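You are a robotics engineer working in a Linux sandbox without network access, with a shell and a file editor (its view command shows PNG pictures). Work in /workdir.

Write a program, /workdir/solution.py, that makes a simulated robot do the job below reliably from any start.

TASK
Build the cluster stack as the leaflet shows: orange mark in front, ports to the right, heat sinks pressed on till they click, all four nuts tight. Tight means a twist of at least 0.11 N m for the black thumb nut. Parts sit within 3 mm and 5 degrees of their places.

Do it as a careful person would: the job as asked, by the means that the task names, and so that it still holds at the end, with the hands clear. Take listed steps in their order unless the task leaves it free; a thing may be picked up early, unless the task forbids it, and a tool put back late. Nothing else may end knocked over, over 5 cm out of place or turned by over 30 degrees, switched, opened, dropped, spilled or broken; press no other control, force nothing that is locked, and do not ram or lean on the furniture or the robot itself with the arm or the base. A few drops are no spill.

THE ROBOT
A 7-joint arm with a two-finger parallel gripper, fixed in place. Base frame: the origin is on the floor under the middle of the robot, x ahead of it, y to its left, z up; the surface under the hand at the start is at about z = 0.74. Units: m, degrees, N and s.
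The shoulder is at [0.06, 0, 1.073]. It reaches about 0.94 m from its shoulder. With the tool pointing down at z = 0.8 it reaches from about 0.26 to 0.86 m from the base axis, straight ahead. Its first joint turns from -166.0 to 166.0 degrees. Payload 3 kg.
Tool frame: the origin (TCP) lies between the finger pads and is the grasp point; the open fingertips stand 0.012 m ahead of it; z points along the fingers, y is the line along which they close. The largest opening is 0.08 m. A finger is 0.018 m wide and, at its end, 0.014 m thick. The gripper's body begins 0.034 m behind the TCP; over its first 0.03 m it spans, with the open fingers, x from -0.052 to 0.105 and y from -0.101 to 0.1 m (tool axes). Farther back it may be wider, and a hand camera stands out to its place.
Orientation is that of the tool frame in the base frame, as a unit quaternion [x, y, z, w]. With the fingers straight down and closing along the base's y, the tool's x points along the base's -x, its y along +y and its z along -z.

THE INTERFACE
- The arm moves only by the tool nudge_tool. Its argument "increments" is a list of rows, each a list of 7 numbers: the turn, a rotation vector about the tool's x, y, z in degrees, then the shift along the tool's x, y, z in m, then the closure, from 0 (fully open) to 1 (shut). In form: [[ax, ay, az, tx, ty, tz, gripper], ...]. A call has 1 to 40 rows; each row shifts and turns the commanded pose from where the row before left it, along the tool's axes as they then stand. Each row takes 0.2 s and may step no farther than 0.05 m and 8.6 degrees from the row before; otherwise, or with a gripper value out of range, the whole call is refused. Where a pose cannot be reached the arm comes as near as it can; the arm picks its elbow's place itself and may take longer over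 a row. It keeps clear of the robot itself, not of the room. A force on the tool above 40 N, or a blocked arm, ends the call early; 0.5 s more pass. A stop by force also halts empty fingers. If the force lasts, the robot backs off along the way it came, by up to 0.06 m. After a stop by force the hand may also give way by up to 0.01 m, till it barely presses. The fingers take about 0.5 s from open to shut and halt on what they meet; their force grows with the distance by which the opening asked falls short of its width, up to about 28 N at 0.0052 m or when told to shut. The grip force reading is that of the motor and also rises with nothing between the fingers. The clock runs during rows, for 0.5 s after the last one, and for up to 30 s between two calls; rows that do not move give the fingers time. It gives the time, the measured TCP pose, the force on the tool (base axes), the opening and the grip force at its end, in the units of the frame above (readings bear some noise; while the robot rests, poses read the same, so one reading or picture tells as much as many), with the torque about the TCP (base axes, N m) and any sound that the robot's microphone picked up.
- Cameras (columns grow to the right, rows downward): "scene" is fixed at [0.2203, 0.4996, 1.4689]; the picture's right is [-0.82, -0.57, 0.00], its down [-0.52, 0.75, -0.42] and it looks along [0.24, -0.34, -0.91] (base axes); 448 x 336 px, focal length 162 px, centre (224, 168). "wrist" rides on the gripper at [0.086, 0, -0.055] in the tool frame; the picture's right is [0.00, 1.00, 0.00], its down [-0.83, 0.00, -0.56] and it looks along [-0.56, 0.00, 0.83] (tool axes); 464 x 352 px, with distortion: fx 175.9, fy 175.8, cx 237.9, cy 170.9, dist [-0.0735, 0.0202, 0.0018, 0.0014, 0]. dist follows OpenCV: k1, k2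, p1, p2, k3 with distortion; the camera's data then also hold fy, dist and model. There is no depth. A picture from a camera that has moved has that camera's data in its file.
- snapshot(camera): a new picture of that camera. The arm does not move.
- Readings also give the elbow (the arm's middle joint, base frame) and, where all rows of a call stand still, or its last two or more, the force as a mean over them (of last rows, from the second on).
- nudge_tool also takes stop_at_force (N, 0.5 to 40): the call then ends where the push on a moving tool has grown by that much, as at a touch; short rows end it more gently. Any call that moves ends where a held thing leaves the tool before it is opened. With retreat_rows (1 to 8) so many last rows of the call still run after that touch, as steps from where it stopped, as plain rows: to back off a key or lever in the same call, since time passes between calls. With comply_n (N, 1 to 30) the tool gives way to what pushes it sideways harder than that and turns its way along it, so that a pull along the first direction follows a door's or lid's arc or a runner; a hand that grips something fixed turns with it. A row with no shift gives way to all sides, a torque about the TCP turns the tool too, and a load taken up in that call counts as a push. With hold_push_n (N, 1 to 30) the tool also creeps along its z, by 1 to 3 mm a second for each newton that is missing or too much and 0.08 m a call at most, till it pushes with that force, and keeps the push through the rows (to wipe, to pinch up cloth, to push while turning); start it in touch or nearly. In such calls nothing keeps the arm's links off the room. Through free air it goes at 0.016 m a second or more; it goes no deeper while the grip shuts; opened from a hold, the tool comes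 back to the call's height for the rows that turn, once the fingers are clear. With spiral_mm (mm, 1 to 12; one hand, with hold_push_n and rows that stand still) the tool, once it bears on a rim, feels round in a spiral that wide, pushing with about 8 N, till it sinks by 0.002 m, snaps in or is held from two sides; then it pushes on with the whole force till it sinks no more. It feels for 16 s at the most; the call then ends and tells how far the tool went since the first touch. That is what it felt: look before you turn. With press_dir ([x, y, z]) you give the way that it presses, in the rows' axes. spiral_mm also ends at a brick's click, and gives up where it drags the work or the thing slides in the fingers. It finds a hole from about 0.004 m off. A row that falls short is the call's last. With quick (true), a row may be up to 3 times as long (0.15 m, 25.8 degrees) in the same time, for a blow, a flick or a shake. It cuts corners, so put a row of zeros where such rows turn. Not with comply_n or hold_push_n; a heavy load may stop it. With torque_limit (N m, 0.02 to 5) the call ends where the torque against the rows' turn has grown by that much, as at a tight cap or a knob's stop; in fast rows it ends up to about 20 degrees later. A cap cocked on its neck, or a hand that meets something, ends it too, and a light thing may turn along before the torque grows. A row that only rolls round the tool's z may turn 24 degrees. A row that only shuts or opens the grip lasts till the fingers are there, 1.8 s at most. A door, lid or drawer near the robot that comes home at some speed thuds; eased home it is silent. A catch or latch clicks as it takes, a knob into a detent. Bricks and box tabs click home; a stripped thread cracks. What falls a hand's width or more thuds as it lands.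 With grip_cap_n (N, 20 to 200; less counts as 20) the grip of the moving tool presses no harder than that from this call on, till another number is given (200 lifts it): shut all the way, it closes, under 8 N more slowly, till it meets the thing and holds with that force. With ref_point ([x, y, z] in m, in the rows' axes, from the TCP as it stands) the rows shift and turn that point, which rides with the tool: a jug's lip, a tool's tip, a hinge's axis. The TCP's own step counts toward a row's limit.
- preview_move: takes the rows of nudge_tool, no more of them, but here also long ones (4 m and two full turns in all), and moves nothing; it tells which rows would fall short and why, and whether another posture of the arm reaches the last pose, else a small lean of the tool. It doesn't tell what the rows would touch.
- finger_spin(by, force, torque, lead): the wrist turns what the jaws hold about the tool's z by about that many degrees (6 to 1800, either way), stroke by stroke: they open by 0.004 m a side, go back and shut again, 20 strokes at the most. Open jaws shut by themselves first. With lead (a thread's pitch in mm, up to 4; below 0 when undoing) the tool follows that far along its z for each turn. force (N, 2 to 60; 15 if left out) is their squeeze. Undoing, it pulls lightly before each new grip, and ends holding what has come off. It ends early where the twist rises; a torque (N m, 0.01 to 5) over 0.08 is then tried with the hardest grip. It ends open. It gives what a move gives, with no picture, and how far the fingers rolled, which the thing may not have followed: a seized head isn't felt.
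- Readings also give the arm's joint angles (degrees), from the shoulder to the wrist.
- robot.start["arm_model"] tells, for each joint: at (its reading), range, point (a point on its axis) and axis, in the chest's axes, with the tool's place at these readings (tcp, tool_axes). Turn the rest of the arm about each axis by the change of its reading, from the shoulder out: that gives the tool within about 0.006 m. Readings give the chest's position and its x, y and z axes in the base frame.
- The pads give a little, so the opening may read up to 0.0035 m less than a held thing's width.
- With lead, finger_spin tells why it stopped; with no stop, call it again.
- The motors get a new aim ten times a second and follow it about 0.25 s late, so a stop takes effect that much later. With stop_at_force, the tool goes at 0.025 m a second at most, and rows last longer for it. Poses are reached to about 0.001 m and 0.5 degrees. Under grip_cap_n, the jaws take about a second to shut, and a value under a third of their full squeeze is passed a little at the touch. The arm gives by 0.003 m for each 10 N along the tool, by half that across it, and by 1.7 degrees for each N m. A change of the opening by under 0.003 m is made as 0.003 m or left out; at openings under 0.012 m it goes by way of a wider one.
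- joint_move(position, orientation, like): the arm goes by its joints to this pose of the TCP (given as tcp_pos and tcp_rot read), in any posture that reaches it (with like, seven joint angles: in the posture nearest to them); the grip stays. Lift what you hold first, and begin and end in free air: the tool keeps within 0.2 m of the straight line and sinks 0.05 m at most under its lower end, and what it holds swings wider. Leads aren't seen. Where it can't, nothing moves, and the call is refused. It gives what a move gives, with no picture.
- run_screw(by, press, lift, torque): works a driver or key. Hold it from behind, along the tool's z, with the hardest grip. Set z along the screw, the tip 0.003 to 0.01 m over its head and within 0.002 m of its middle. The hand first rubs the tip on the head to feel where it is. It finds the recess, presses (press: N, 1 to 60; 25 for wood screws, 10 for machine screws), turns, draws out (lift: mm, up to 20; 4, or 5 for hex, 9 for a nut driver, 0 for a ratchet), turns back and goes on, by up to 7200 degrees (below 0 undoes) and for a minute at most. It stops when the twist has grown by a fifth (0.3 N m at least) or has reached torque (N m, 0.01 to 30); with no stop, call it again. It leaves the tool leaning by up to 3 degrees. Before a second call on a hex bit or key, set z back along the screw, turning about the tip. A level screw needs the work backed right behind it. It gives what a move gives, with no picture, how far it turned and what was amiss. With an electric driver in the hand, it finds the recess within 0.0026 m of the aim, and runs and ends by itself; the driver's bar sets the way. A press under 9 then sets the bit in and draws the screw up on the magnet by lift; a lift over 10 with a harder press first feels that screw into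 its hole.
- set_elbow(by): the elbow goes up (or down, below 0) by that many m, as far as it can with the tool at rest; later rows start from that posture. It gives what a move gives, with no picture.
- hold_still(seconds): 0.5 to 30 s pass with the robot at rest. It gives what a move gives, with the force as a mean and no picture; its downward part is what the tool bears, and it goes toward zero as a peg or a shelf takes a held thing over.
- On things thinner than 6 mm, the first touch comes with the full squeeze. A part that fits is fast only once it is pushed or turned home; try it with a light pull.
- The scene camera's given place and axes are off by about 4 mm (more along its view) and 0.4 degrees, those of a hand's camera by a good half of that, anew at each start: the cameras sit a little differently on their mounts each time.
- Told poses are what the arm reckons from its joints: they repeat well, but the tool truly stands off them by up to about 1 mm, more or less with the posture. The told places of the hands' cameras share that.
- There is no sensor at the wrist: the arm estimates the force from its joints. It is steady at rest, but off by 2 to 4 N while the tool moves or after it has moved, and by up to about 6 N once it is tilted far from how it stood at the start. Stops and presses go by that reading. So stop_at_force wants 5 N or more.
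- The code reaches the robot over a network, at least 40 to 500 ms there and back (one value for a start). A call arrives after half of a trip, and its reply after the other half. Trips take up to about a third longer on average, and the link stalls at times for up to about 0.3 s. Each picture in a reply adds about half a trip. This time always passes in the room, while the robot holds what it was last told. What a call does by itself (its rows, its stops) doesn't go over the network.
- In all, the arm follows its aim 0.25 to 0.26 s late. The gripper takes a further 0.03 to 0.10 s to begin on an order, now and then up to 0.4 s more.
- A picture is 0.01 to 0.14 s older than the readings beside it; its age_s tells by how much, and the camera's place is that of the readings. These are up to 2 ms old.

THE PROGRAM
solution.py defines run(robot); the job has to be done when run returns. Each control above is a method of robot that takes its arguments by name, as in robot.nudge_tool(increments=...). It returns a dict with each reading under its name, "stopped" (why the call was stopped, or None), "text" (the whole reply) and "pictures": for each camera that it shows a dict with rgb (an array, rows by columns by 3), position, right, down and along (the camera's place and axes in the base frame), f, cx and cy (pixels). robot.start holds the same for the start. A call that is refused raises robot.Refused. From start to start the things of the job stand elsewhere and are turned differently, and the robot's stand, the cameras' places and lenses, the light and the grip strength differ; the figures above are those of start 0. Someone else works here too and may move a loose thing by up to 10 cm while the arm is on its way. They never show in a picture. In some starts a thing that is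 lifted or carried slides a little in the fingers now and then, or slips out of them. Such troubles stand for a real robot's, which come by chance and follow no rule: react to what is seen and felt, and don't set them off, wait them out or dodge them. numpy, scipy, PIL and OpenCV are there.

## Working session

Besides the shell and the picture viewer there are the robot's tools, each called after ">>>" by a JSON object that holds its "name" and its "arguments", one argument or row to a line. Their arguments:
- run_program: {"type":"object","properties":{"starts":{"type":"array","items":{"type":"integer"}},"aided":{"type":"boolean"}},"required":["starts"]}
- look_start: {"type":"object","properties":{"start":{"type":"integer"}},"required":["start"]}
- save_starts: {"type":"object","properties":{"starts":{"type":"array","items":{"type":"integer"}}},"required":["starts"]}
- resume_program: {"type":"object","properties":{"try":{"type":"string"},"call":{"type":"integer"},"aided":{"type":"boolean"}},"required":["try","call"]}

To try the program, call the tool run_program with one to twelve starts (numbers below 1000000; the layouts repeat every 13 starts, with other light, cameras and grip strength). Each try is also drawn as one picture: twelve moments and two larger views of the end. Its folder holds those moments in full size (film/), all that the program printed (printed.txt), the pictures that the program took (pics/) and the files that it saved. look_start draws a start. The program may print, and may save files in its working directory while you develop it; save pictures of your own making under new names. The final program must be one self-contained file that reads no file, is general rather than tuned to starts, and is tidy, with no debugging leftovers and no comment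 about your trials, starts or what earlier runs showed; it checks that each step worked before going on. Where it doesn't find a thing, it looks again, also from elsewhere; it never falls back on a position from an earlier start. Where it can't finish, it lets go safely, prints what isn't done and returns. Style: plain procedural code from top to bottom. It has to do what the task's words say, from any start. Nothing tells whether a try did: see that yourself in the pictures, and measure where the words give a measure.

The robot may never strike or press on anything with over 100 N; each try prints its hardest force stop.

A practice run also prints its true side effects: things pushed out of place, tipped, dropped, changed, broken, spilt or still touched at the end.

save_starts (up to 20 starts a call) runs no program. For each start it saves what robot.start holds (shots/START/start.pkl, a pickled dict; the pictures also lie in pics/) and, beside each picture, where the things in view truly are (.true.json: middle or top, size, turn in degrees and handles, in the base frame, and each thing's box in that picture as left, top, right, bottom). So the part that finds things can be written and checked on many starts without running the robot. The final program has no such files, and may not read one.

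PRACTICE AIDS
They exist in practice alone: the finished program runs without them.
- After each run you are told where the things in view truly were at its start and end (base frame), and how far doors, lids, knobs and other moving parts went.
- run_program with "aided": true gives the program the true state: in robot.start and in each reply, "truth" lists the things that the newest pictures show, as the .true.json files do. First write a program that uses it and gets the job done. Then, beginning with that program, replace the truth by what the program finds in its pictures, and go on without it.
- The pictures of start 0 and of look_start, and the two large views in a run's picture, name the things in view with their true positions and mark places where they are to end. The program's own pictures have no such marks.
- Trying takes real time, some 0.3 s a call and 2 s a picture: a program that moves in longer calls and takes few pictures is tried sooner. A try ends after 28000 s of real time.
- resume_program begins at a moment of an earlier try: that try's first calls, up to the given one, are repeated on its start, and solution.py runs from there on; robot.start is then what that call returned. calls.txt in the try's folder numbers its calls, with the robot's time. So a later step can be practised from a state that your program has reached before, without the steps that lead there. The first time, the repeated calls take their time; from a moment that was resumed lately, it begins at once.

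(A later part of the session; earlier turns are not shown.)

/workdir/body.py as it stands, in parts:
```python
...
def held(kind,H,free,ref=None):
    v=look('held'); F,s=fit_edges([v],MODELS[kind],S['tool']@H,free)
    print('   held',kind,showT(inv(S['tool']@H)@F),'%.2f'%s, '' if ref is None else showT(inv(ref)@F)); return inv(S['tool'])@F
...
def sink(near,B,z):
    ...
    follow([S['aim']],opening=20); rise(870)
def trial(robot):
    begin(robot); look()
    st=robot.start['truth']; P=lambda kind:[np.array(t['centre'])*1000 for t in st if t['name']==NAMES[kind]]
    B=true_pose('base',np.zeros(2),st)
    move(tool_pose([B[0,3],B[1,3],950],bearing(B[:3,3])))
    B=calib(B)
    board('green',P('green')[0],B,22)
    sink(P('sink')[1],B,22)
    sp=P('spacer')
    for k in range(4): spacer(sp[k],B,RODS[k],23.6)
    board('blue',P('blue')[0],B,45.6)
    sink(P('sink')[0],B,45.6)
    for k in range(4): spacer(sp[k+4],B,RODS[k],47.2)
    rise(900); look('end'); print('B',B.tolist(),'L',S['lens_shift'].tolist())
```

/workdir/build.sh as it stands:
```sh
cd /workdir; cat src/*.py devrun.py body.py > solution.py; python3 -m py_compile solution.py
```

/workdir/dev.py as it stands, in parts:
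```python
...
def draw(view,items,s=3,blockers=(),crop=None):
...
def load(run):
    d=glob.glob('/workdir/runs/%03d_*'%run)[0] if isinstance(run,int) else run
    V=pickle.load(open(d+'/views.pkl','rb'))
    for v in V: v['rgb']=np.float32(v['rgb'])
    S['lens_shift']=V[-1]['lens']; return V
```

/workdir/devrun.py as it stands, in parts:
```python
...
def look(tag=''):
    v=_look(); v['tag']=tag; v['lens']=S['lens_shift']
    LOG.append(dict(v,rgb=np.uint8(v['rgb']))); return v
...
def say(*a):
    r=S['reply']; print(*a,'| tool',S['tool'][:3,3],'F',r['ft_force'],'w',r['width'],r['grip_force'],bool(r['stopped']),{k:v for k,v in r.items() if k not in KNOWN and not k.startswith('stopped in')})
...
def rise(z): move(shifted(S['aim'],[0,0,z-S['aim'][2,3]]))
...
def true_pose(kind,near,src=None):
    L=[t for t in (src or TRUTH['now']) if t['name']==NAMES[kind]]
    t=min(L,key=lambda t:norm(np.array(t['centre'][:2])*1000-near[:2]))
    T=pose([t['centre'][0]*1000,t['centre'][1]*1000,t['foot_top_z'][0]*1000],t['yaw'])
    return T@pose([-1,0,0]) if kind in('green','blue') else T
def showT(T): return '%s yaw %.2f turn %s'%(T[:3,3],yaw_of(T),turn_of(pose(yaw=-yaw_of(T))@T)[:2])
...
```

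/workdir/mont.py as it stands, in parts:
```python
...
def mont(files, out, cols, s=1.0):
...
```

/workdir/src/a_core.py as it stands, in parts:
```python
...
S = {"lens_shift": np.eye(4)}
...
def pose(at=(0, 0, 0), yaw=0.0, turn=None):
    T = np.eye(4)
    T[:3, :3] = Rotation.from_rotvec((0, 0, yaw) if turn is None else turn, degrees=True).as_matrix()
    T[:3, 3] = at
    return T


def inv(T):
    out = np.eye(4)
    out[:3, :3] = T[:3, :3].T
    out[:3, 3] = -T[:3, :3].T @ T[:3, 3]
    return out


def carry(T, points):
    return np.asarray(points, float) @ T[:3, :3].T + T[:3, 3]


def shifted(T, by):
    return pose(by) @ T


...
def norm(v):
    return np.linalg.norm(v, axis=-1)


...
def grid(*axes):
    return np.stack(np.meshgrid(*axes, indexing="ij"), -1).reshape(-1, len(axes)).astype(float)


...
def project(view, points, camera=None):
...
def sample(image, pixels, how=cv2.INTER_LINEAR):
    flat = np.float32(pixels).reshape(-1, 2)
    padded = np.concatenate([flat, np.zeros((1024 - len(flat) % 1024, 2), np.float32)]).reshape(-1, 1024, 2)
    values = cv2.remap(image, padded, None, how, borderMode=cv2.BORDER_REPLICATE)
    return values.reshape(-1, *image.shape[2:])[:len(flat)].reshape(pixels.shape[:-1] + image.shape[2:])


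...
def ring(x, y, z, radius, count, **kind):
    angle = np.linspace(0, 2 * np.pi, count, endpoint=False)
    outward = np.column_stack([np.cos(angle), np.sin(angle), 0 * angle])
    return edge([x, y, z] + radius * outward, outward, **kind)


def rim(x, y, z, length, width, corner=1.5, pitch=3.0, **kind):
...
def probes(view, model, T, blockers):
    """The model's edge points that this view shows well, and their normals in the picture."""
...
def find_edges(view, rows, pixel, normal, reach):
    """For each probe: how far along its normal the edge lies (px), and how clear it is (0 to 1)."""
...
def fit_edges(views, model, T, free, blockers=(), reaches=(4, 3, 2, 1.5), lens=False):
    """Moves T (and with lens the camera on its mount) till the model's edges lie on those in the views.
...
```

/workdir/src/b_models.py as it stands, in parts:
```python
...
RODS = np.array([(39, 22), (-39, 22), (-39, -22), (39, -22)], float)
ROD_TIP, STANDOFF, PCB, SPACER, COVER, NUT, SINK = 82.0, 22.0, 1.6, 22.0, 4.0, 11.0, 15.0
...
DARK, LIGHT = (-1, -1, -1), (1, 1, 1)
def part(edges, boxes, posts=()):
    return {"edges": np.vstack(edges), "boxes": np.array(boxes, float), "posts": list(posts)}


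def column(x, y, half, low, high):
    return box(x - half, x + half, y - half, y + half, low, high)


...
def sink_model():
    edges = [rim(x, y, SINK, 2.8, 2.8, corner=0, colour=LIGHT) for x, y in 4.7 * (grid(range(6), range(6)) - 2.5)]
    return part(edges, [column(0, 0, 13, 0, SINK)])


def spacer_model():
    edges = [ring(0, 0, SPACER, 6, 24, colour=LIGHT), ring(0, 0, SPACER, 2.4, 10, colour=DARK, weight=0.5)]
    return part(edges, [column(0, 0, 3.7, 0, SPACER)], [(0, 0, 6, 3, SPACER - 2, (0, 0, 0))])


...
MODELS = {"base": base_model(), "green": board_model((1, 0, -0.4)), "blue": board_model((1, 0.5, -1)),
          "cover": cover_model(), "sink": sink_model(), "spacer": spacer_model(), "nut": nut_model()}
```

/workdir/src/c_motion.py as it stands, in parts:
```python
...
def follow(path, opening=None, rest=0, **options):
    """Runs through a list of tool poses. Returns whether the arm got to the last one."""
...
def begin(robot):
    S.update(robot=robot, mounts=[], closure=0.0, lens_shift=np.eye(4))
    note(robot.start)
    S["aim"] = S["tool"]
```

```bash
cd /workdir && cut -c1-230 runs/010_start8/printed.txt | head -130
```

```text
base [493.46 299.92 740.06] -32.94473086453933 0.941769547325103 lens [-1.32  2.38 -2.34] [-0.04  0.24  0.02]
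green true [768.57 222.82 740.  ] yaw -125.00 turn [0. 0.] fit [769.06 222.11 740.24] yaw -125.07 turn [ 0.14 -0.07] 0.98
  settle 1 [ 0.19  0.45 -0.31] [-0.3  -0.28  0.09]
closed | tool [747.1 191.  756.9] F [-0.5, -1.2, -0.2] w 0.0206 29.3 False {}
   held green [0.9  0.18 0.22] yaw -0.10 turn [-0.14  0.26] 0.99 
  settle 6 [-0.09  0.35  0.03] [ 0.18  0.46 -0.1 ]
seat | tool [524.5 279.9 779. ] F [-0.7, -2.2, 0.7] w 0.0206 29.4 True {}
   held green [ 0.02 -0.16  0.05] yaw 0.03 turn [-0.27 -0.11] 0.94 [-0.2  -0.17 22.24] yaw -0.21 turn [-0.18 -0.2 ]
sink true [695. 189. 740.] yaw -59.00 turn [0. 0.] fit [695.   188.07 740.43] yaw -58.71 turn [0. 0.] 0.98
  settle 1 [ 0.11 -0.37  0.22] [ 0.07 -0.16  0.2 ]
closed | tool [694.7 188.4 756.6] F [-0.4, -0.9, -0.2] w 0.0262 28.9 False {}
   held sink [ 0.09 -1.36  1.21] yaw 0.26 turn [ 0. -0.] 1.00 
  settle 0 [-0.26 -0.04 -0.39] [ 0.07 -0.13  0.09]
touch | tool [487.  304.  782.6] F [-1.6, -2.5, -0.1] w 0.0262 29.0 True {}
   held sink [ 0.03 -0.83  0.57] yaw 0.05 turn [-0. -0.] 0.99 [-7.12 -2.69 28.05] yaw -0.05 turn [-0.2   0.07]
press | tool [487.1 304.  782.6] F [-1.6, -2.7, 1.5] w 0.0262 28.6 False {}
press | tool [487.1 304.  782.6] F [-2.4, -3.3, 3.9] w 0.0262 29.2 False {}
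press | tool [487.2 304.1 782.6] F [-3.1, -3.5, 5.8] w 0.0262 29.2 False {}
press | tool [487.4 304.3 782.5] F [-3.2, -4.2, 8.4] w 0.0262 29.0 False {}
press | tool [487.4 304.4 782.5] F [-2.6, -3.4, 9.9] w 0.0262 28.7 False {}
press | tool [487.3 304.7 782.4] F [-2.8, -3.9, 11.8] w 0.0262 29.3 False {}
press | tool [487.6 305.2 781.9] F [-3.0, -3.9, 13.7] w 0.0262 29.3 False {}
press | tool [487.6 305.2 781.9] F [-5.5, -3.3, 17.1] w 0.0262 29.0 False {}
t: 116.7
tcp_pos: [0.4876, 0.3052, 0.7819]
tcp_rot: [-0.478, 0.878, -0.001, -0.002]
ft_force: [-5.5, -3.3, 17.1]
mean force: [-5.28, -3.31, 17.35]
ft_torque: [0.05, 0.05, 0.05]
width: 0.0262
grip_force: 29.0
joint angles: [41.6, 27.7, -5.3, 130.6, 6.4, 22.1, -26.1]
elbow: [0.2289, 0.14, 1.3151]
joints allow a turn about the tool's z of: [180.0, -230.0]
chest position: [-0.0003, -0.0002, 1.073]
chest axes: [[1.0, 0.0, 0.0004], [0.0, 1.0, 0.0002], [-0.0004, -0.0002, 1.0]]
   held sink [-0.02  0.58  0.14] yaw -0.00 turn [-0.  0.] 0.93 [-7.29  0.15 26.74] yaw -0.02 turn [-0.05 -0.01]
spacer true [622. 152. 740.] yaw 108.00 turn [0. 0.] fit [622.23 151.98 740.09] yaw 108.00 turn [0. 0.] 0.94
  settle 1 [-0.11  0.14 -0.47] [-0.13  0.01  0.12]
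closed | tool [622.9 152.  764. ] F [-0.7, 0.2, 0.7] w 0.0109 28.9 False {}
   held spacer [-0.04 -0.74 -0.15] yaw -0.00 turn [0. 0.] 0.60 
  settle 1 [-0.21 -0.18 -0.03] [-0.01 -0.07  0.32]
seat | tool [538.5 297.6 793.7] F [-0.6, 1.2, -0.8] w 0.0109 28.6 False {}
   held spacer [0.07 1.3  1.44] yaw 0.00 turn [ 0. -0.] 0.50 [37.88 22.79 30.99] yaw 49.50 turn [-0.08  0.08]
spacer true [462. 208. 740.] yaw 154.00 turn [0. 0.] fit [462.11 207.22 739.92] yaw 154.00 turn [0. 0.] 0.94
  settle 1 [ 0.21 -0.22  0.05] [ 0.29  0.07 -0.01]
closed | tool [462.4 207.6 765. ] F [-0.3, 0.6, -2.5] w 0.0105 29.6 False {}
   held spacer [ 0.44 -0.31  0.01] yaw -0.00 turn [-0.  0.] 0.80 
  settle 2 [-0.24  0.05  0.5 ] [-0.06 -0.21 -0.2 ]
seat | tool [473.1 340.1 793.7] F [0.0, -1.1, 0.0] w 0.0109 28.9 False {}
   held spacer [ 0.6  -0.51  0.27] yaw -0.00 turn [0. 0.] 0.37 [-38.32  21.99  28.58] yaw 45.30 turn [0.41 0.27]
spacer true [448. 421. 740.] yaw 164.00 turn [0. 0.] fit [448.41 420.43 739.79] yaw 164.00 turn [0. 0.] 0.96
  settle 2 [-0.63 -0.07 -0.34] [-0.   -0.16  0.1 ]
closed | tool [448.3 419.9 765.3] F [0.8, 0.1, -1.2] w 0.0109 29.0 False {}
   held spacer [0.35 0.38 0.25] yaw -0.00 turn [0. 0.] 0.50 
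  settle 2 [-0.21 -0.01 -0.1 ] [-0.07  0.39  0.11]
seat | tool [448.5 302.9 794.5] F [-0.3, -0.1, -0.2] w 0.0109 28.9 False {}
   held spacer [ 0.07 -0.27 -0.33] yaw -0.00 turn [0. 0.] 0.40 [-38.72 -21.4   28.64] yaw 23.57 turn [ 0.11 -0.53]
spacer true [402. 371. 740.] yaw 146.00 turn [0. 0.] fit [402.64 370.99 740.05] yaw 146.00 turn [0. 0.] 0.95
  settle 1 [ 0.12 -0.07  0.22] [-0.04  0.31 -0.09]
closed | tool [402.5 371.1 787.6] F [0.9, 1.0, -1.2] w 0.0 22.8 False {}
   held spacer [-0.69 -1.93 -0.55] yaw -0.00 turn [-0.  0.] 0.46 
  settle 2 [ 0.24 -0.13 -0.32] [-0.12 -0.22 -0.08]
seat | tool [514.6 260.4 834.6] F [0.9, -0.4, -0.1] w 0.0 23.2 True {}
   held spacer [-0.89 -0.39 -0.83] yaw -0.00 turn [ 0. -0.] 0.44 [ 38.06 -22.44  46.39] yaw 15.53 turn [0.04 0.75]
blue true [461.52 573.86 740.  ] yaw -121.00 turn [0. 0.] fit [462.18 573.04 740.41] yaw -120.37 turn [ 0.04 -0.1 ] 0.97
  settle 1 [-0.37  0.27 -0.27] [-0.04  0.17  0.07]
closed | tool [442.4 540.6 757.6] F [0.1, -0.6, -1.2] w 0.0206 29.0 False {}
   held blue [ 0.56 -0.12 -0.01] yaw -0.02 turn [-0.09 -0.  ] 0.97 
  settle 1 [-0.15  0.05  0.08] [-0.04 -0.13 -0.03]
seat | tool [525.4 279.8 803.2] F [1.3, -0.8, 0.0] w 0.0206 29.0 True {}
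   held blue [-0.08  0.01 -0.03] yaw 0.04 turn [-0.09 -0.08] 0.89 [ 0.14  0.45 45.89] yaw 0.07 turn [-0.12  0.04]
sink true [619. 236. 740.] yaw -36.00 turn [0. 0.] fit [619.61 235.81 740.13] yaw -35.93 turn [0. 0.] 0.95
  settle 1 [-0.03  0.36  0.2 ] [-0.    0.17 -0.09]
closed | tool [619.9 236.  767.9] F [0.7, -0.3, 1.1] w 0.0 22.7 False {}
   held sink [-0.92 -1.53 -0.28] yaw -0.47 turn [-0. -0.] 0.38 
  settle 0 [ 0.17 -0.11  0.19] [ 0.19 -0.04  0.02]
touch | tool [487.2 303.7 814.5] F [-0.6, -0.1, -1.2] w 0.0 23.3 False {}
   held sink [ 0.82 -0.19  0.01] yaw 0.47 turn [ 0. -0.] 0.33 [-7.46 -2.19 46.34] yaw 0.48 turn [-0.18 -0.06]
press | tool [487.2 303.5 813.7] F [0.1, -0.1, -0.6] w 0.0 22.4 False {}
press | tool [487.2 303.5 812.6] F [0.6, -1.5, -0.6] w 0.0 22.9 False {}
press | tool [487.1 303.6 811.7] F [0.3, -0.9, -1.9] w 0.0 22.6 False {}
press | tool [487.2 303.6 810.6] F [1.5, 0.0, -1.1] w 0.0 22.5 False {}
press | tool [487.1 303.6 809.8] F [2.1, 0.1, -0.7] w 0.0 22.8 False {}
press | tool [487.2 303.7 808.3] F [1.7, -0.8, -1.2] w 0.0 22.8 False {}
press | tool [487.  303.7 807.3] F [1.4, -1.1, -1.7] w 0.0 22.8 False {}
press | tool [487.4 303.7 806.4] F [0.6, -1.0, -2.4] w 0.0 23.1 False {}
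t: 361.5
tcp_pos: [0.4874, 0.3037, 0.8064]
tcp_rot: [-0.482, 0.876, -0.001, 0.0]
ft_force: [0.6, -1.0, -2.4]
mean force: [0.61, -0.97, -2.45]
ft_torque: [0.2, 0.18, 0.14]
width: 0.0
grip_force: 23.1
joint angles: [71.9, 29.1, -33.3, 130.2, 33.1, 29.0, -45.3]
elbow: [0.17, 0.1889, 1.316]
joints allow a turn about the tool's z of: [180.0, -230.0]
chest position: [0.0001, -0.0, 1.073]
chest axes: [[1.0, 0.0, 0.0], [0.0, 1.0, 0.0], [0.0, 0.0, 1.0]]
   held sink [-0.98 -0.87 -0.99] yaw 0.16 turn [ 0. -0.] 0.40 [-9.34 -3.13 37.05] yaw 0.17 turn [-0.17 -0.04]
spacer true [355. 524. 740.] yaw -116.00 turn [0. 0.] fit [355.48 523.4  739.9 ] yaw -116.00 turn [0. 0.] 0.97
  settle 2 [0.02 0.01 0.1 ] [ 0.07  0.1  -0.17]
closed | tool [355.6 523.7 765.2] F [1.3, -1.4, -0.7] w 0.0109 29.0 False {}
   held spacer [0.4  0.17 0.03] yaw 0.00 turn [0. 0.] 0.73 
  settle 3 [0.09 0.23 0.21] [-0.28 -0.15  0.11]
seat | tool [538.3 297.4 819.9] F [1.6, -0.6, -1.6] w 0.0109 29.2 False {}
   held spacer [ 0.14 -0.41  0.23] yaw -0.00 turn [ 0. -0.] 0.70 [39.2  21.86 54.66] yaw 3.94 turn [ 0.12 -0.45]
spacer true [549. 548. 740.] yaw 104.00 turn [0. 0.] fit [548.98 547.18 740.  ] yaw 104.00 turn [0. 0.] 0.97
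  settle 2 [-0.07  0.65  0.41] [ 0.03  0.26 -0.05]
closed | tool [549.3 547.9 765.4] F [1.9, -1.4, -2.1] w 0.0111 29.1 False {}
   held spacer [0.56 0.75 0.27] yaw -0.00 turn [0. 0.] 0.57 
  settle 3 [-0.16 -0.    0.65] [-0.24 -0.07  0.03]
seat | tool [473.2 340.4 819.3] F [-0.1, -2.1, -1.0] w 0.0111 28.9 False {}
   held spacer [ 0.11 -0.73 -0.83] yaw 0.00 turn [0. 0.] 0.56 [-38.71  21.82  53.14] yaw 24.08 turn [ 0.41 -0.13]
spacer true [533. 168. 740.] yaw -174.00 turn [0. 0.] fit [533.58 167.41 739.89] yaw -174.00 turn [0. 0.] 0.94
  settle 2 [0.29 0.37 0.09] [-0.02  0.27  0.01]
closed | tool [533.7 167.4 765.2] F [1.4, -2.5, -1.0] w 0.0111 28.5 False {}
   held spacer [ 0.4  -0.15  0.16] yaw -0.00 turn [0. 0.] 0.69 
  settle 3 [-0.2   0.19  0.5 ] [ 0.12  0.17 -0.29]
seat | tool [448.5 302.4 819.3] F [2.8, -1.6, -1.3] w 0.0111 28.7 False {}
   held spacer [-0.03 -0.17 -0.08] yaw 0.00 turn [0. 0.] 0.47 [-38.69 -22.17  53.72] yaw 51.73 turn [-0.02 -0.33]
spacer true [360. 425. 740.] yaw 50.00 turn [0. 0.] fit [360.02 424.94 740.05] yaw 50.00 turn [0. 0.] 0.95
  settle 2 [-0.55  0.07 -0.04] [ 0.11 -0.09  0.14]
closed | tool [360.1 425.2 764.5] F [1.1, -0.7, -1.7] w 0.0109 29.6 False {}
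   held spacer [0.49 0.06 0.1 ] yaw 0.00 turn [0. 0.] 0.67 
  settle 3 [-0.04 -0.22  0.07] [ 0.12 -0.02 -0.13]
seat | tool [514.2 260.2 818.5] F [-0.1, -2.4, -1.3] w 0.0109 28.8 False {}
   held spacer [ 0.71 -0.22  0.13] yaw 0.00 turn [0. 0.] 0.40 [ 39.46 -21.97  54.68] yaw 7.94 turn [-0.1   0.22]
B [[0.839195551943842, 0.5438297763065851, 0.0, 493.4573791564509], [-0.5438297763065851, 0.8391955519438421, 0.0, 299.91829349074834], [0.0, 0.0, 1.0, 740.0649531567506], [0.0, 0.0, 0.0, 1.0]] L [[0.9999910780787974, -0.000373553
```

```bash
cd /workdir && python3 - <<'E'
from dev import *
V=load(10)
B=pose([493.46,299.92,740.06],-32.945)
idx=[i for i,v in enumerate(V) if v['tag']=='before']
for i in idx:
    v=V[i]; r=carry(inv(v['tool'])@B,np.c_[RODS,[82]*4]); 
    if norm(r[:,:2]).min()<125: print(i,v['tool'][:3,3],'\n',r)
h=[i for i,v in enumerate(V) if v['tag']=='held']
print(h,idx)
ims=[draw(V[i],[],2)[200:680,200:760] for i in (h[2],h[3],h[4],h[5],h[6])]+[draw(V[-1],[],2)[200:680,200:760]]
mont.mont(ims,'v/a.png',3,1)
E
grep -n "11[0-9]\.[0-9] s" runs/010_start8/calls.txt | tr '\n' ';'
```

```text
55 [462.52 207.34 765.08] 
 [[-117.15    5.19  -57.32]
 [-103.88   82.05  -57.6 ]
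 [ -60.52   74.56  -57.45]
 [ -73.8    -2.3   -57.17]]
69 [448.01 419.8  765.1 ] 
 [[  78.14 -130.49  -57.23]
 [  64.43  -53.7   -57.03]
 [ 107.75  -45.97  -56.95]
 [ 121.46 -122.75  -57.15]]
82 [403.37 371.08 787.76] 
 [[  16.11 -153.13  -33.09]
 [   2.21  -76.38  -33.68]
 [  45.51  -68.54  -33.88]
 [  59.41 -145.29  -33.29]]
107 [619.8  235.76 768.12] 
 [[ -2.05 102.07 -54.08]
 [  1.89 179.97 -54.19]
 [ 45.84 177.74 -54.26]
 [ 41.89  99.84 -54.14]]
150 [533.92 166.98 765.18] 
 [[-86.15  97.71 -56.86]
 [-62.53 172.04 -57.17]
 [-20.59 158.72 -57.28]
 [-44.22  84.38 -56.97]]
[16, 24, 33, 35, 36, 45, 48, 57, 61, 71, 75, 84, 88, 97, 100, 109, 111, 112, 122, 127, 137, 142, 152, 157, 167, 172] [14, 31, 43, 55, 69, 82, 95, 107, 120, 135, 150, 165]
88:88 110.5 s nudge_tool;89:89 111.8 s nudge_tool;90:90 113.0 s nudge_tool;91:91 114.2 s nudge_tool;92:92 115.5 s nudge_tool;93:93 116.7 s nudge_tool;94:94 116.8 s snapshot;95:95 118.8 s nudge_tool;
```

View /workdir/v/a.png

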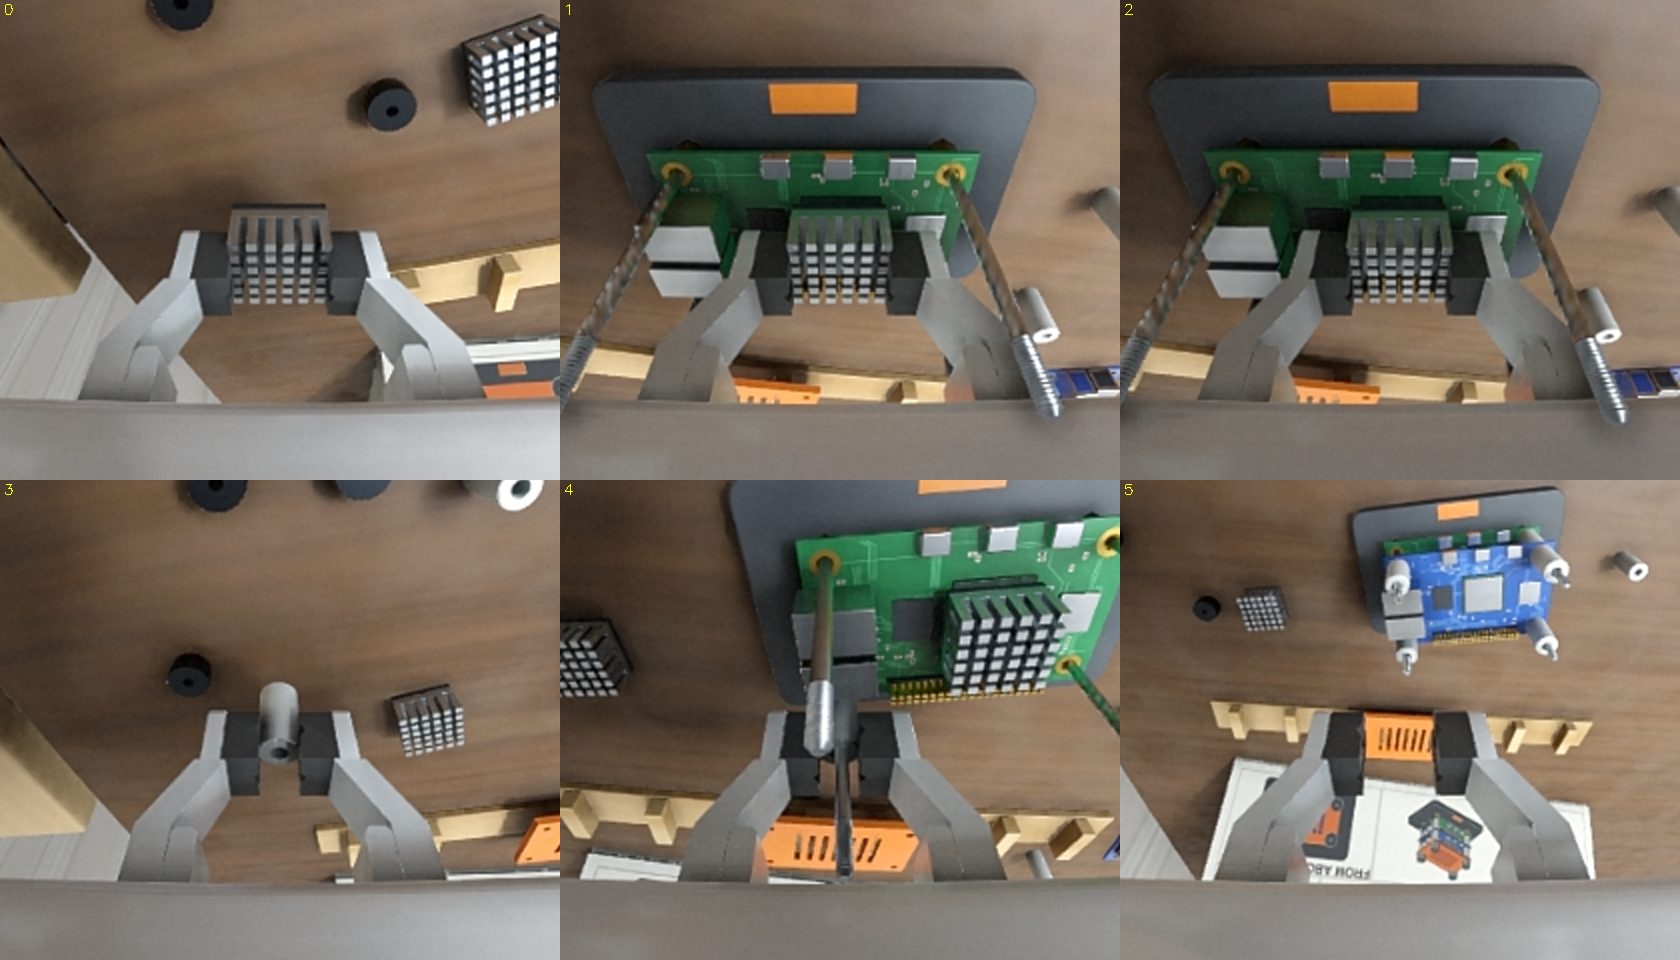

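```bash
cd /workdir
cp body.py body10.py
python3 - <<'E'
s=open('body10.py').read()
s=s[:s.index('def trial')]+'''
B8=np.array([[0.839195551943842, 0.5438297763065851, 0.0, 493.4573791564509], [-0.5438297763065851, 0.8391955519438421, 0.0, 299.91829349074834], [0.0, 0.0, 1.0, 740.0649531567506], [0.0, 0.0, 0.0, 1.0]])
L8=np.array([[0.9999910780787974, -0.0003735535110776846, 0.004207638361203033, -1.320654365137839], [0.0003703324301092025, 0.9999996378306033, 0.0007662849035035983, 2.383133301272791], [-0.0042079230857413755, -0.0007647198418307455, 0.9999908542516116, -2.3386239660125563], [0.0, 0.0, 0.0, 1.0]])
'''
open('lib10.py','w').write(s)
open('body.py','w').write(s+'''
def trial(robot):
    begin(robot); S['lens_shift']=L8; S['closure']=1.0; look()
    for k in range(9):
        follow([shifted(S['aim'],[0,0,-1.1])],rest=2); look('p'); say('press')
        if S['reply']['ft_force'][2]>34: break
    print(S['reply']['text'])
    follow([shifted(S['aim'],[0,0,1.1*(k+9)])],rest=2); look('p'); say('back')
    follow([shifted(S['aim'],[0,0,2])],rest=2); look('p'); say('pull')
    follow([shifted(S['aim'],[0,0,2])],rest=2); look('p'); say('pull')
    follow([shifted(S['aim'],[0,0,2])],rest=2); look('p'); say('pull')
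    follow([shifted(S['aim'],[0,0,2])],rest=2); look('p'); say('pull')
''')
E
sh build.sh
```

```text
(no output)
```

>>> {"name": "resume_program", "arguments": {
  "try": "010_start8",
  "call": 93,
  "aided": true
}}

```text
start 8: the program ran to its end; ended at 137 s after 29 calls; force stops 0; side effects: stack sink1 is still touched; picture: runs/011_start8/film.png
truly, at the start (base frame, m): cluster base middle [0.493, 0.3, 0.781], turned -33.0 degrees; green node board middle [0.768, 0.222, 0.749], turned -125.0 degrees; white spacer middle [0.622, 0.152, 0.751], turned 108.0 degrees; white spacer middle [0.462, 0.208, 0.751], turned 154.0 degrees; white spacer middle [0.448, 0.421, 0.751], turned 164.0 degrees; white spacer middle [0.402, 0.371, 0.751], turned 146.0 degrees; blue node board middle [0.461, 0.573, 0.749], turned -121.0 degrees; white spacer middle [0.355, 0.524, 0.751], turned -116.0 degrees; white spacer middle [0.549, 0.548, 0.751], turned 104.0 degrees; white spacer middle [0.533, 0.168, 0.751], turned -174.0 degrees; white spacer middle [0.36, 0.425, 0.751], turned 50.0 degrees; vented cover middle [0.626, 0.407, 0.758], turned -45.0 degrees; clip-on heat sink middle [0.619, 0.236, 0.747], turned -36.0 degrees; clip-on heat sink middle [0.695, 0.189, 0.747], turned -59.0 degrees; black thumb nut middle [0.555, 0.135, 0.745], turned -105.0 degrees; black thumb nut middle [0.653, 0.209, 0.745], turned 86.0 degrees
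truly, at the end (base frame, m): cluster base middle [0.493, 0.3, 0.781], turned -33.0 degrees; green node board middle [0.495, 0.3, 0.771], turned -33.0 degrees; white spacer middle [0.462, 0.208, 0.751], turned 154.0 degrees; white spacer middle [0.448, 0.421, 0.751], turned 164.0 degrees; white spacer middle [0.402, 0.371, 0.751], turned 146.0 degrees; blue node board middle [0.461, 0.573, 0.749], turned -121.0 degrees; white spacer middle [0.355, 0.524, 0.751], turned -116.0 degrees; white spacer middle [0.533, 0.168, 0.751], turned -174.0 degrees; white spacer middle [0.36, 0.425, 0.751], turned 50.0 degrees; vented cover middle [0.626, 0.407, 0.758], turned -45.0 degrees; clip-on heat sink middle [0.619, 0.236, 0.747], turned -36.0 degrees; clip-on heat sink middle [0.487, 0.304, 0.787], turned -33.0 degrees; black thumb nut middle [0.653, 0.209, 0.745], turned 86.0 degrees; board rest middle [0.626, 0.407, 0.748], turned -45.0 degrees; cluster leaflet middle [0.753, 0.56, 0.873], turned -54.0 degrees; grey tray middle [0.244, 0.64, 0.752], turned -45.0 degrees
press | tool [487.69 305.12 781.73] F [-6.1, -3.8, 19.7] w 0.0262 28.5 False {}
press | tool [487.81 305.11 781.64] F [-6.9, -4.2, 21.9] w 0.0262 29.6 False {}
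press | tool [487.94 305.21 781.46] F [-7.6, -4.6, 23.9] w 0.0262 29.4 False {}
press | tool [487.95 305.31 781.34] F [-8.6, -5.3, 26.5] w 0.0262 29.1 False {}
press | tool [487.96 305.56 781.08] F [-9.4, -5.8, 29.0] w 0.0262 29.9 False {}
press | tool [487.86 305.6  781.23] F [-8.0, -5.6, 30.6] w 0.0262 29.3 False {}
press | tool [488.13 305.98 779.27] F [-7.2, -2.1, 28.1] w 0.0267 28.7 False {}
press | tool [488.06 306.29 778.24] F [-8.0, -0.5, 28.0] w 0.0265 29.2 False {}
press | tool [488.22 306.05 776.26] F [-5.7, -1.5, 25.2] w 0.0265 28.8 False {}
t: 129.7
tcp_pos: [0.4882, 0.306, 0.7763]
tcp_rot: [-0.476, 0.88, 0.001, 0.004]
ft_force: [-5.7, -1.5, 25.2]
mean force: [-5.98, -1.27, 25.48]
ft_torque: [0.33, 0.15, 0.0]
width: 0.0265
grip_force: 28.8
joint angles: [41.2, 28.6, -4.8, 130.6, 6.8, 20.6, -26.2]
elbow: [0.233, 0.1419, 1.3109]
joints allow a turn about the tool's z of: [180.0, -230.0]
chest position: [-0.0003, -0.0003, 1.0732]
chest axes: [[1.0, 0.0, 0.0006], [0.0, 1.0, 0.0003], [-0.0006, -0.0003, 1.0]]
back | tool [486.87 303.99 782.65] F [0.5, -1.4, -1.8] w 0.0265 28.6 False {}
pull | tool [486.98 303.88 784.57] F [-0.4, -0.7, -1.8] w 0.0265 28.6 False {}
pull | tool [487.07 303.86 786.54] F [0.9, -0.2, -1.3] w 0.0265 28.9 False {}
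pull | tool [486.88 303.75 788.23] F [0.6, 0.1, -2.5] w 0.0265 28.2 False {}
pull | tool [486.97 304.07 790.75] F [0.0, -0.2, -1.5] w 0.0265 29.0 False {}
```

```bash
cd /workdir && cat >> dev.py <<'E'
def resid(views,model,T,blockers=()):
    o=[];c=[]
    for v in views:
        rows,px,n=probes(v,model,T,blockers)
        if len(rows): a,b=find_edges(v,rows,px,n,1.5); o.append(a); c.append(b*rows[:,13])
    o=np.concatenate(o);c=np.concatenate(c); return np.sqrt(np.sum(c*np.minimum(o*o,.5))/c.sum()),np.sum(c*o)/c.sum()
def ortho(v,T,z,w,h,s=8):
    g=grid(np.arange(h/2,-h/2,-1/s),np.arange(-w/2,w/2,1/s))[:,::-1]
    px=project(v,carry(T,np.c_[g,np.full(len(g),z)]))
    im=sample(v['rgb'],px,cv2.INTER_CUBIC).reshape(int(h*s),int(w*s),3)
    return np.uint8(255*(np.clip(im[:,:,::-1],0,255)/255)**.8).copy()
E
python3 - <<'E'
from dev import *
V=load(10)
si=[v for v in V if v['tag']=='sink']
T0=[pose([695,188.07,740.4],-58.7),pose([619.6,235.8,740.1],-35.9)]
for p in (4.6,4.7,4.75,4.8,4.85,4.9):
  for a in (2.6,3.0):
    m=part([rim(x, y, SINK, a, a, corner=0, colour=LIGHT) for x, y in p * (grid(range(6), range(6)) - 2.5)],[column(0,0,13,0,SINK)])
    out=[]
    for k in (0,1):
        T,s=fit_edges(si[4*k:4*k+4],m,T0[k],[3,3,2,0,0,3],reaches=(2,1.5,1.5)); out+=[T[2,3],*resid(si[4*k:4*k+4],m,T)]
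    print(p,a,np.array(out))
W=load(11); S['lens_shift']=V[-1]['lens']
mont.mont([ortho(si[0],T0[0],15,40,40,12),draw(W[0],[],3)[330:810,440:960],draw(W[9],[],3)[330:810,440:960],draw(W[-1],[],3)[330:810,440:960]],'v/a.png',4,1)
E
```

```text
4.6 2.6 [740.56   0.5    0.2  740.28   0.5    0.21]
4.6 3.0 [740.55   0.5   -0.06 740.28   0.5   -0.03]
4.7 2.6 [740.43   0.42   0.2  740.12   0.41   0.22]
4.7 3.0 [740.43   0.38  -0.05 740.13   0.39  -0.03]
4.75 2.6 [740.39   0.36   0.2  740.06   0.37   0.22]
4.75 3.0 [740.38   0.31  -0.05 740.07   0.32  -0.03]
4.8 2.6 [740.35   0.32   0.2  740.02   0.32   0.22]
4.8 3.0 [740.35   0.25  -0.05 740.01   0.25  -0.03]
4.85 2.6 [740.31   0.3    0.2  739.98   0.3    0.22]
4.85 3.0 [740.31   0.22  -0.05 739.97   0.21  -0.03]
4.9 2.6 [740.26   0.31   0.2  739.94   0.31   0.22]
4.9 3.0 [740.26   0.24  -0.05 739.94   0.22  -0.03]
```

View /workdir/v/a.png

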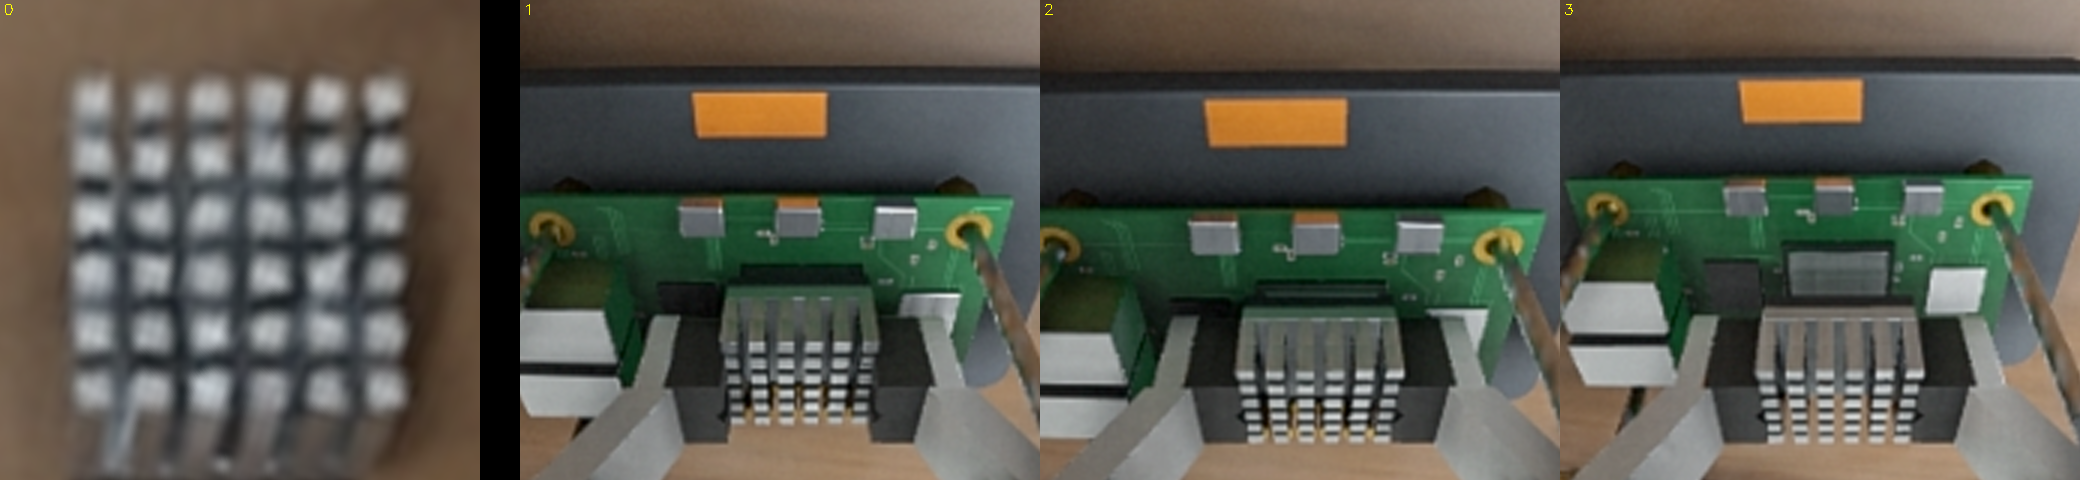

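```bash
cd /workdir && sed -i 's/rim(x, y, SINK, 2.8, 2.8, corner=0, colour=LIGHT) for x, y in 4.7 \*/rim(x, y, SINK, 2.95, 2.95, corner=0, colour=LIGHT) for x, y in 4.86 */' src/b_models.py && python3 - <<'E'
from dev import *
V=load(10)
sp=[v for v in V if v['tag']=='spacer']
P=[(622.2,152),(462.1,207.2),(448.4,420.4),(402.6,371),(355.5,523.4),(549,547.2),(533.6,167.4),(360,424.9)]
for k in range(8):
    vs=sp[4*k:4*k+4]; T,s=fit_edges(vs,MODELS['spacer'],pose([*P[k],740]),[3,3,2,0,0,0],reaches=(2,1.5,1.5))
    print(T[:3,3],[np.array(resid(vs,m,T)) for m in (part([ring(0,0,22,6,24,colour=LIGHT)],[column(0,0,3.7,0,22)]),part([ring(0,0,22,2.4,24,colour=DARK)],[column(0,0,3.7,0,22)]),part([ring(0,0,-1000,2.4,24,colour=DARK)],[column(0,0,3.7,0,22)],[(0,0,6,3,20,(0,0,0))]))])
h=[i for i,v in enumerate(V) if v['tag']=='held']
ims=[]
for i in (45,57,71,122):
    v=V[i]; T=v['tool']@pose([0,0,25],turn=(0,180,0)); F,s=fit_edges([v],MODELS['spacer'],T,[2,2,1,0,0,0]); ims.append(draw(v,[(MODELS['spacer'],F)],8,crop=480))
mont.mont(ims,'v/a.png',4,1)
E
sed -n 55,72p runs/010_start8/calls.txt | tr '\n' ';'
```

```text
[622.23 151.97 740.11] [array([0.29, 0.05]), array([0.33, 0.06]), array([ 0.41, -0.09])]
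[462.1  207.21 739.92] [array([ 0.32, -0.  ]), array([0.36, 0.07]), array([ 0.33, -0.14])]
[448.41 420.44 739.79] [array([0.27, 0.01]), array([0.29, 0.17]), array([ 0.46, -0.35])]
[402.63 370.98 740.04] [array([ 0.31, -0.02]), array([0.33, 0.15]), array([ 0.4 , -0.02])]
[355.47 523.4  739.9 ] [array([ 0.29, -0.05]), array([0.29, 0.17]), array([ 0.44, -0.15])]
[548.97 547.18 740.  ] [array([0.26, 0.07]), array([0.29, 0.11]), array([ 0.31, -0.06])]
[533.58 167.41 739.91] [array([0.33, 0.05]), array([0.31, 0.1 ]), array([ 0.37, -0.02])]
[360.02 424.94 740.05] [array([ 0.29, -0.03]), array([0.27, 0.07]), array([ 0.43, -0.39])]
55 70.4 s nudge_tool;56 72.0 s nudge_tool;57 72.1 s snapshot;58 73.2 s nudge_tool;59 74.7 s nudge_tool;60 75.5 s nudge_tool;61 77.3 s nudge_tool;62 77.4 s snapshot;63 78.8 s nudge_tool;64 78.9 s snapshot;65 82.0 s nudge_tool;66 82.1 s snapshot;67 86.4 s nudge_tool;68 86.5 s snapshot;69 87.9 s nudge_tool;70 91.4 s nudge_tool;71 92.7 s nudge_tool;72 92.8 s snapshot;
```

View /workdir/v/a.png

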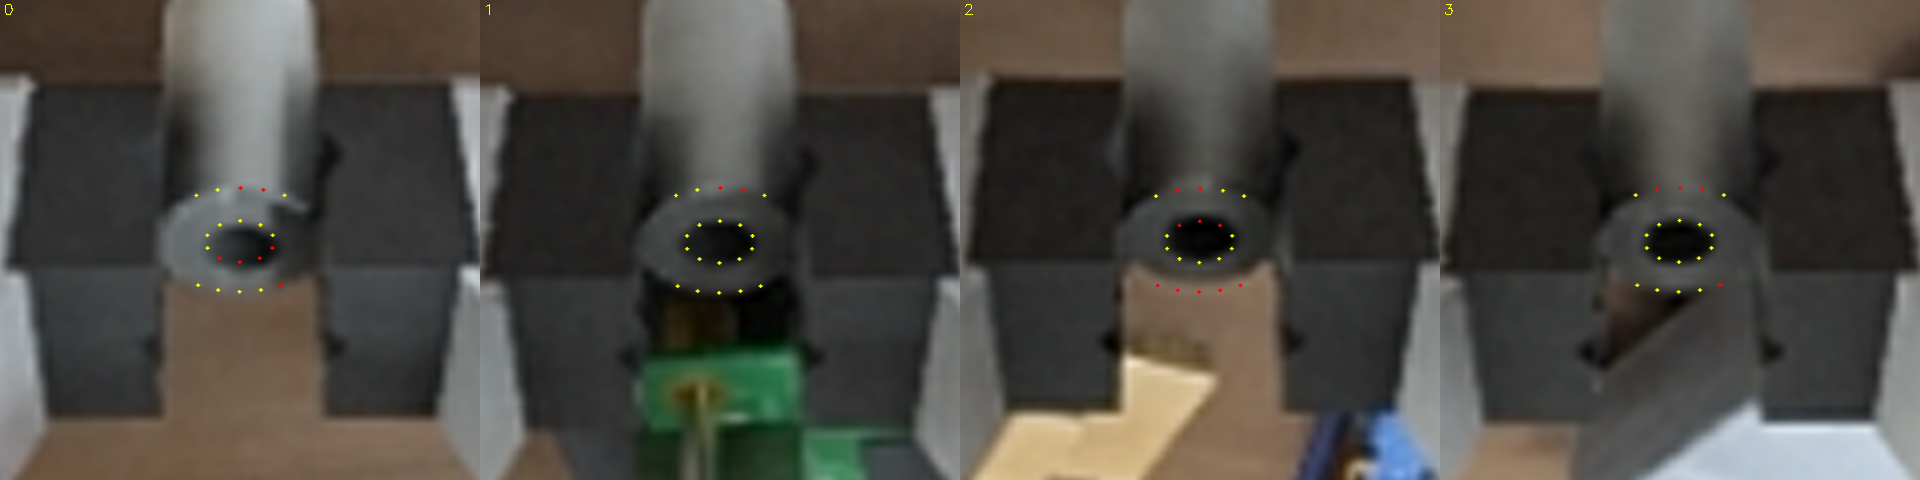

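```bash
cd /workdir && python3 - <<'E'
s=open('src/b_models.py').read()
s=s.replace("edges = [ring(0, 0, SPACER, 6, 24, colour=LIGHT), ring(0, 0, SPACER, 2.4, 10, colour=DARK, weight=0.5)]","edges = [ring(0, 0, SPACER, 6, 24), ring(0, 0, SPACER, 2.5, 12, colour=DARK), ring(0, 0, 0, 6, 16, weight=0.4)]")
s=s.replace("return part(edges, [column(0, 0, 3.7, 0, SPACER)], [(0, 0, 6, 3, SPACER - 2, (0, 0, 0))])","return part(edges, [column(0, 0, 4.2, 0, SPACER)], [(0, 0, 6, 3, SPACER - 2, (0, 0, 0))])")
open('src/b_models.py','w').write(s)
s=open('lib10.py').read()
s=s.replace("""    for k in range(8):
        follow([shifted(S['aim'],[0,0,-1.1])],rest=2); say('press'); 
        if 'click' in S['reply']['text'] or S['reply']['ft_force'][2]>28: break
    print(S['reply']['text']); held('sink',H,[2,2,2,0,0,2],B)
    follow([S['aim']],opening=33); rise(900)""","""    A=S['aim']
    for k in range(14):
        follow([shifted(S['aim'],[0,0,-1.1])],rest=2); look(); say('press'); 
        if 'click' in S['reply']['text'] or S['reply']['ft_force'][2]>26: break
    print(S['reply']['text']); held('sink',H,[2,2,2,0,0,2],B)
    follow([A]); say('back')
    follow([S['aim']],opening=33); rise(900); look(); print(showT(inv(B)@true_pose('sink',B[:3,3])))""")
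open('lib10.py','w').write(s)
open('body.py','w').write(s+'''
def trial(robot):
    begin(robot); S['lens_shift']=L8; S['closure']=0.6; look()
    sink(np.array([695,189,747.]),B8,22)
''')
E
sh build.sh
```

```text
(no output)
```

>>> {"name": "resume_program", "arguments": {
  "try": "010_start8",
  "call": 59,
  "aided": true
}}

```text
start 8: the program ran to its end; ended at 126 s after 54 calls; force stops 0; side effects: none; picture: runs/012_start8/film.png
truly, at the start (base frame, m): cluster base middle [0.493, 0.3, 0.781], turned -33.0 degrees; green node board middle [0.768, 0.222, 0.749], turned -125.0 degrees; white spacer middle [0.622, 0.152, 0.751], turned 108.0 degrees; white spacer middle [0.462, 0.208, 0.751], turned 154.0 degrees; white spacer middle [0.448, 0.421, 0.751], turned 164.0 degrees; white spacer middle [0.402, 0.371, 0.751], turned 146.0 degrees; blue node board middle [0.461, 0.573, 0.749], turned -121.0 degrees; white spacer middle [0.355, 0.524, 0.751], turned -116.0 degrees; white spacer middle [0.549, 0.548, 0.751], turned 104.0 degrees; white spacer middle [0.533, 0.168, 0.751], turned -174.0 degrees; white spacer middle [0.36, 0.425, 0.751], turned 50.0 degrees; vented cover middle [0.626, 0.407, 0.758], turned -45.0 degrees; clip-on heat sink middle [0.619, 0.236, 0.747], turned -36.0 degrees; clip-on heat sink middle [0.695, 0.189, 0.747], turned -59.0 degrees; black thumb nut middle [0.555, 0.135, 0.745], turned -105.0 degrees; black thumb nut middle [0.653, 0.209, 0.745], turned 86.0 degrees
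truly, at the end (base frame, m): cluster base middle [0.493, 0.3, 0.781], turned -33.0 degrees; green node board middle [0.494, 0.299, 0.771], turned -33.0 degrees; white spacer middle [0.622, 0.152, 0.751], turned 108.0 degrees; white spacer middle [0.462, 0.208, 0.751], turned 154.0 degrees; white spacer middle [0.448, 0.421, 0.751], turned 164.0 degrees; white spacer middle [0.402, 0.371, 0.751], turned 146.0 degrees; blue node board middle [0.461, 0.573, 0.749], turned -121.0 degrees; white spacer middle [0.355, 0.524, 0.751], turned -116.0 degrees; white spacer middle [0.533, 0.168, 0.751], turned -174.0 degrees; white spacer middle [0.36, 0.425, 0.751], turned 50.0 degrees; vented cover middle [0.626, 0.407, 0.758], turned -45.0 degrees; clip-on heat sink middle [0.619, 0.236, 0.747], turned -36.0 degrees; clip-on heat sink middle [0.485, 0.303, 0.771], turned -33.0 degrees; black thumb nut middle [0.555, 0.135, 0.745], turned -105.0 degrees; black thumb nut middle [0.653, 0.209, 0.745], turned 86.0 degrees; black thumb nut middle [0.657, 0.132, 0.745], turned -78.0 degrees
sink true [695. 189. 740.] yaw -59.00 turn [0. 0.] fit [695.06 188.08 740.24] yaw -58.75 turn [0. 0.] 1.00
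  settle 1 [ 0.01 -0.09  0.07] [ 0.15 -0.02  0.02]
closed | tool [695.  189.1 756.4] F [0.8, -0.9, -0.9] w 0.0262 28.7 False {}
   held sink [-0.83  0.31  0.09] yaw 0.14 turn [ 0. -0.] 0.98 
  settle 0 [0.3  0.06 0.32] [ 0.34 -0.09  0.17]
touch | tool [485.1 302.9 781.4] F [0.1, -1.4, -1.1] w 0.0262 29.0 True {}
   held sink [-0.02 -0.24  0.13] yaw -0.03 turn [-0.  0.] 0.99 [-8.45 -2.99 25.32] yaw -0.19 turn [-0.4  -0.11]
press | tool [485.05 302.86 781.27] F [0.9, -1.8, 2.0] w 0.0262 29.1 False {}
press | tool [485.19 302.98 781.3 ] F [0.6, -2.2, 4.5] w 0.0262 29.0 False {}
press | tool [485.38 303.11 781.2 ] F [-0.4, -2.9, 6.9] w 0.0262 28.8 False {}
press | tool [485.69 303.16 780.96] F [0.6, -2.8, 8.6] w 0.0262 29.1 False {}
press | tool [485.67 303.18 780.98] F [-0.1, -3.3, 11.0] w 0.0262 29.1 False {}
press | tool [485.75 303.2  780.9 ] F [-0.9, -3.9, 13.3] w 0.0262 28.7 False {}
press | tool [485.73 303.2  780.79] F [-1.4, -4.3, 15.6] w 0.0262 29.1 False {}
press | tool [485.22 303.02 779.89] F [-3.0, -5.2, 17.8] w 0.0262 29.1 False {'heard': 'snap'}
press | tool [485.5  303.23 779.88] F [-5.5, -6.6, 22.9] w 0.0262 28.9 False {}
press | tool [485.58 303.26 779.88] F [-4.4, -6.5, 24.7] w 0.0262 28.6 False {}
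press | tool [485.77 303.41 780.2 ] F [-5.2, -7.1, 26.8] w 0.0262 28.6 False {}
t: 122.1
tcp_pos: [0.4856, 0.3036, 0.7799]
tcp_rot: [-0.475, 0.88, -0.003, 0.0]
ft_force: [-5.2, -7.1, 26.8]
mean force: [-5.3, -7.15, 26.82]
ft_torque: [0.16, 0.19, 0.11]
width: 0.0262
grip_force: 28.6
joint angles: [41.3, 27.7, -5.0, 131.1, 5.5, 21.4, -25.0]
elbow: [0.23, 0.1398, 1.314]
joints allow a turn about the tool's z of: [180.0, -230.0]
chest position: [-0.0004, -0.0004, 1.073]
chest axes: [[1.0, 0.0, 0.0005], [0.0, 1.0, 0.0004], [-0.0005, -0.0004, 1.0]]
   held sink [ 0.05 -0.38  0.24] yaw -0.04 turn [-0.  0.] 1.00 [-8.07 -1.89 24.24] yaw -0.26 turn [-0.06 -0.15]
back | tool [485.4 303.  780.3] F [1.8, 1.0, -2.5] w 0.0262 29.4 False {}
[-8.77 -2.01 23.94] yaw -0.06 turn [0. 0.]
```

```bash
cd /workdir
ls runs/012_start8/film; python3 -c "
import cv2;print(cv2.imread('runs/012_start8/film.png').shape)"
```

```text
00_0s.png
01_16s.png
02_29s.png
03_36s.png
04_48s.png
05_58s.png
06_76s.png
07_88s.png
08_100s.png
09_106s.png
10_118s.png
11_126s.png
(1000, 1280, 3)
```

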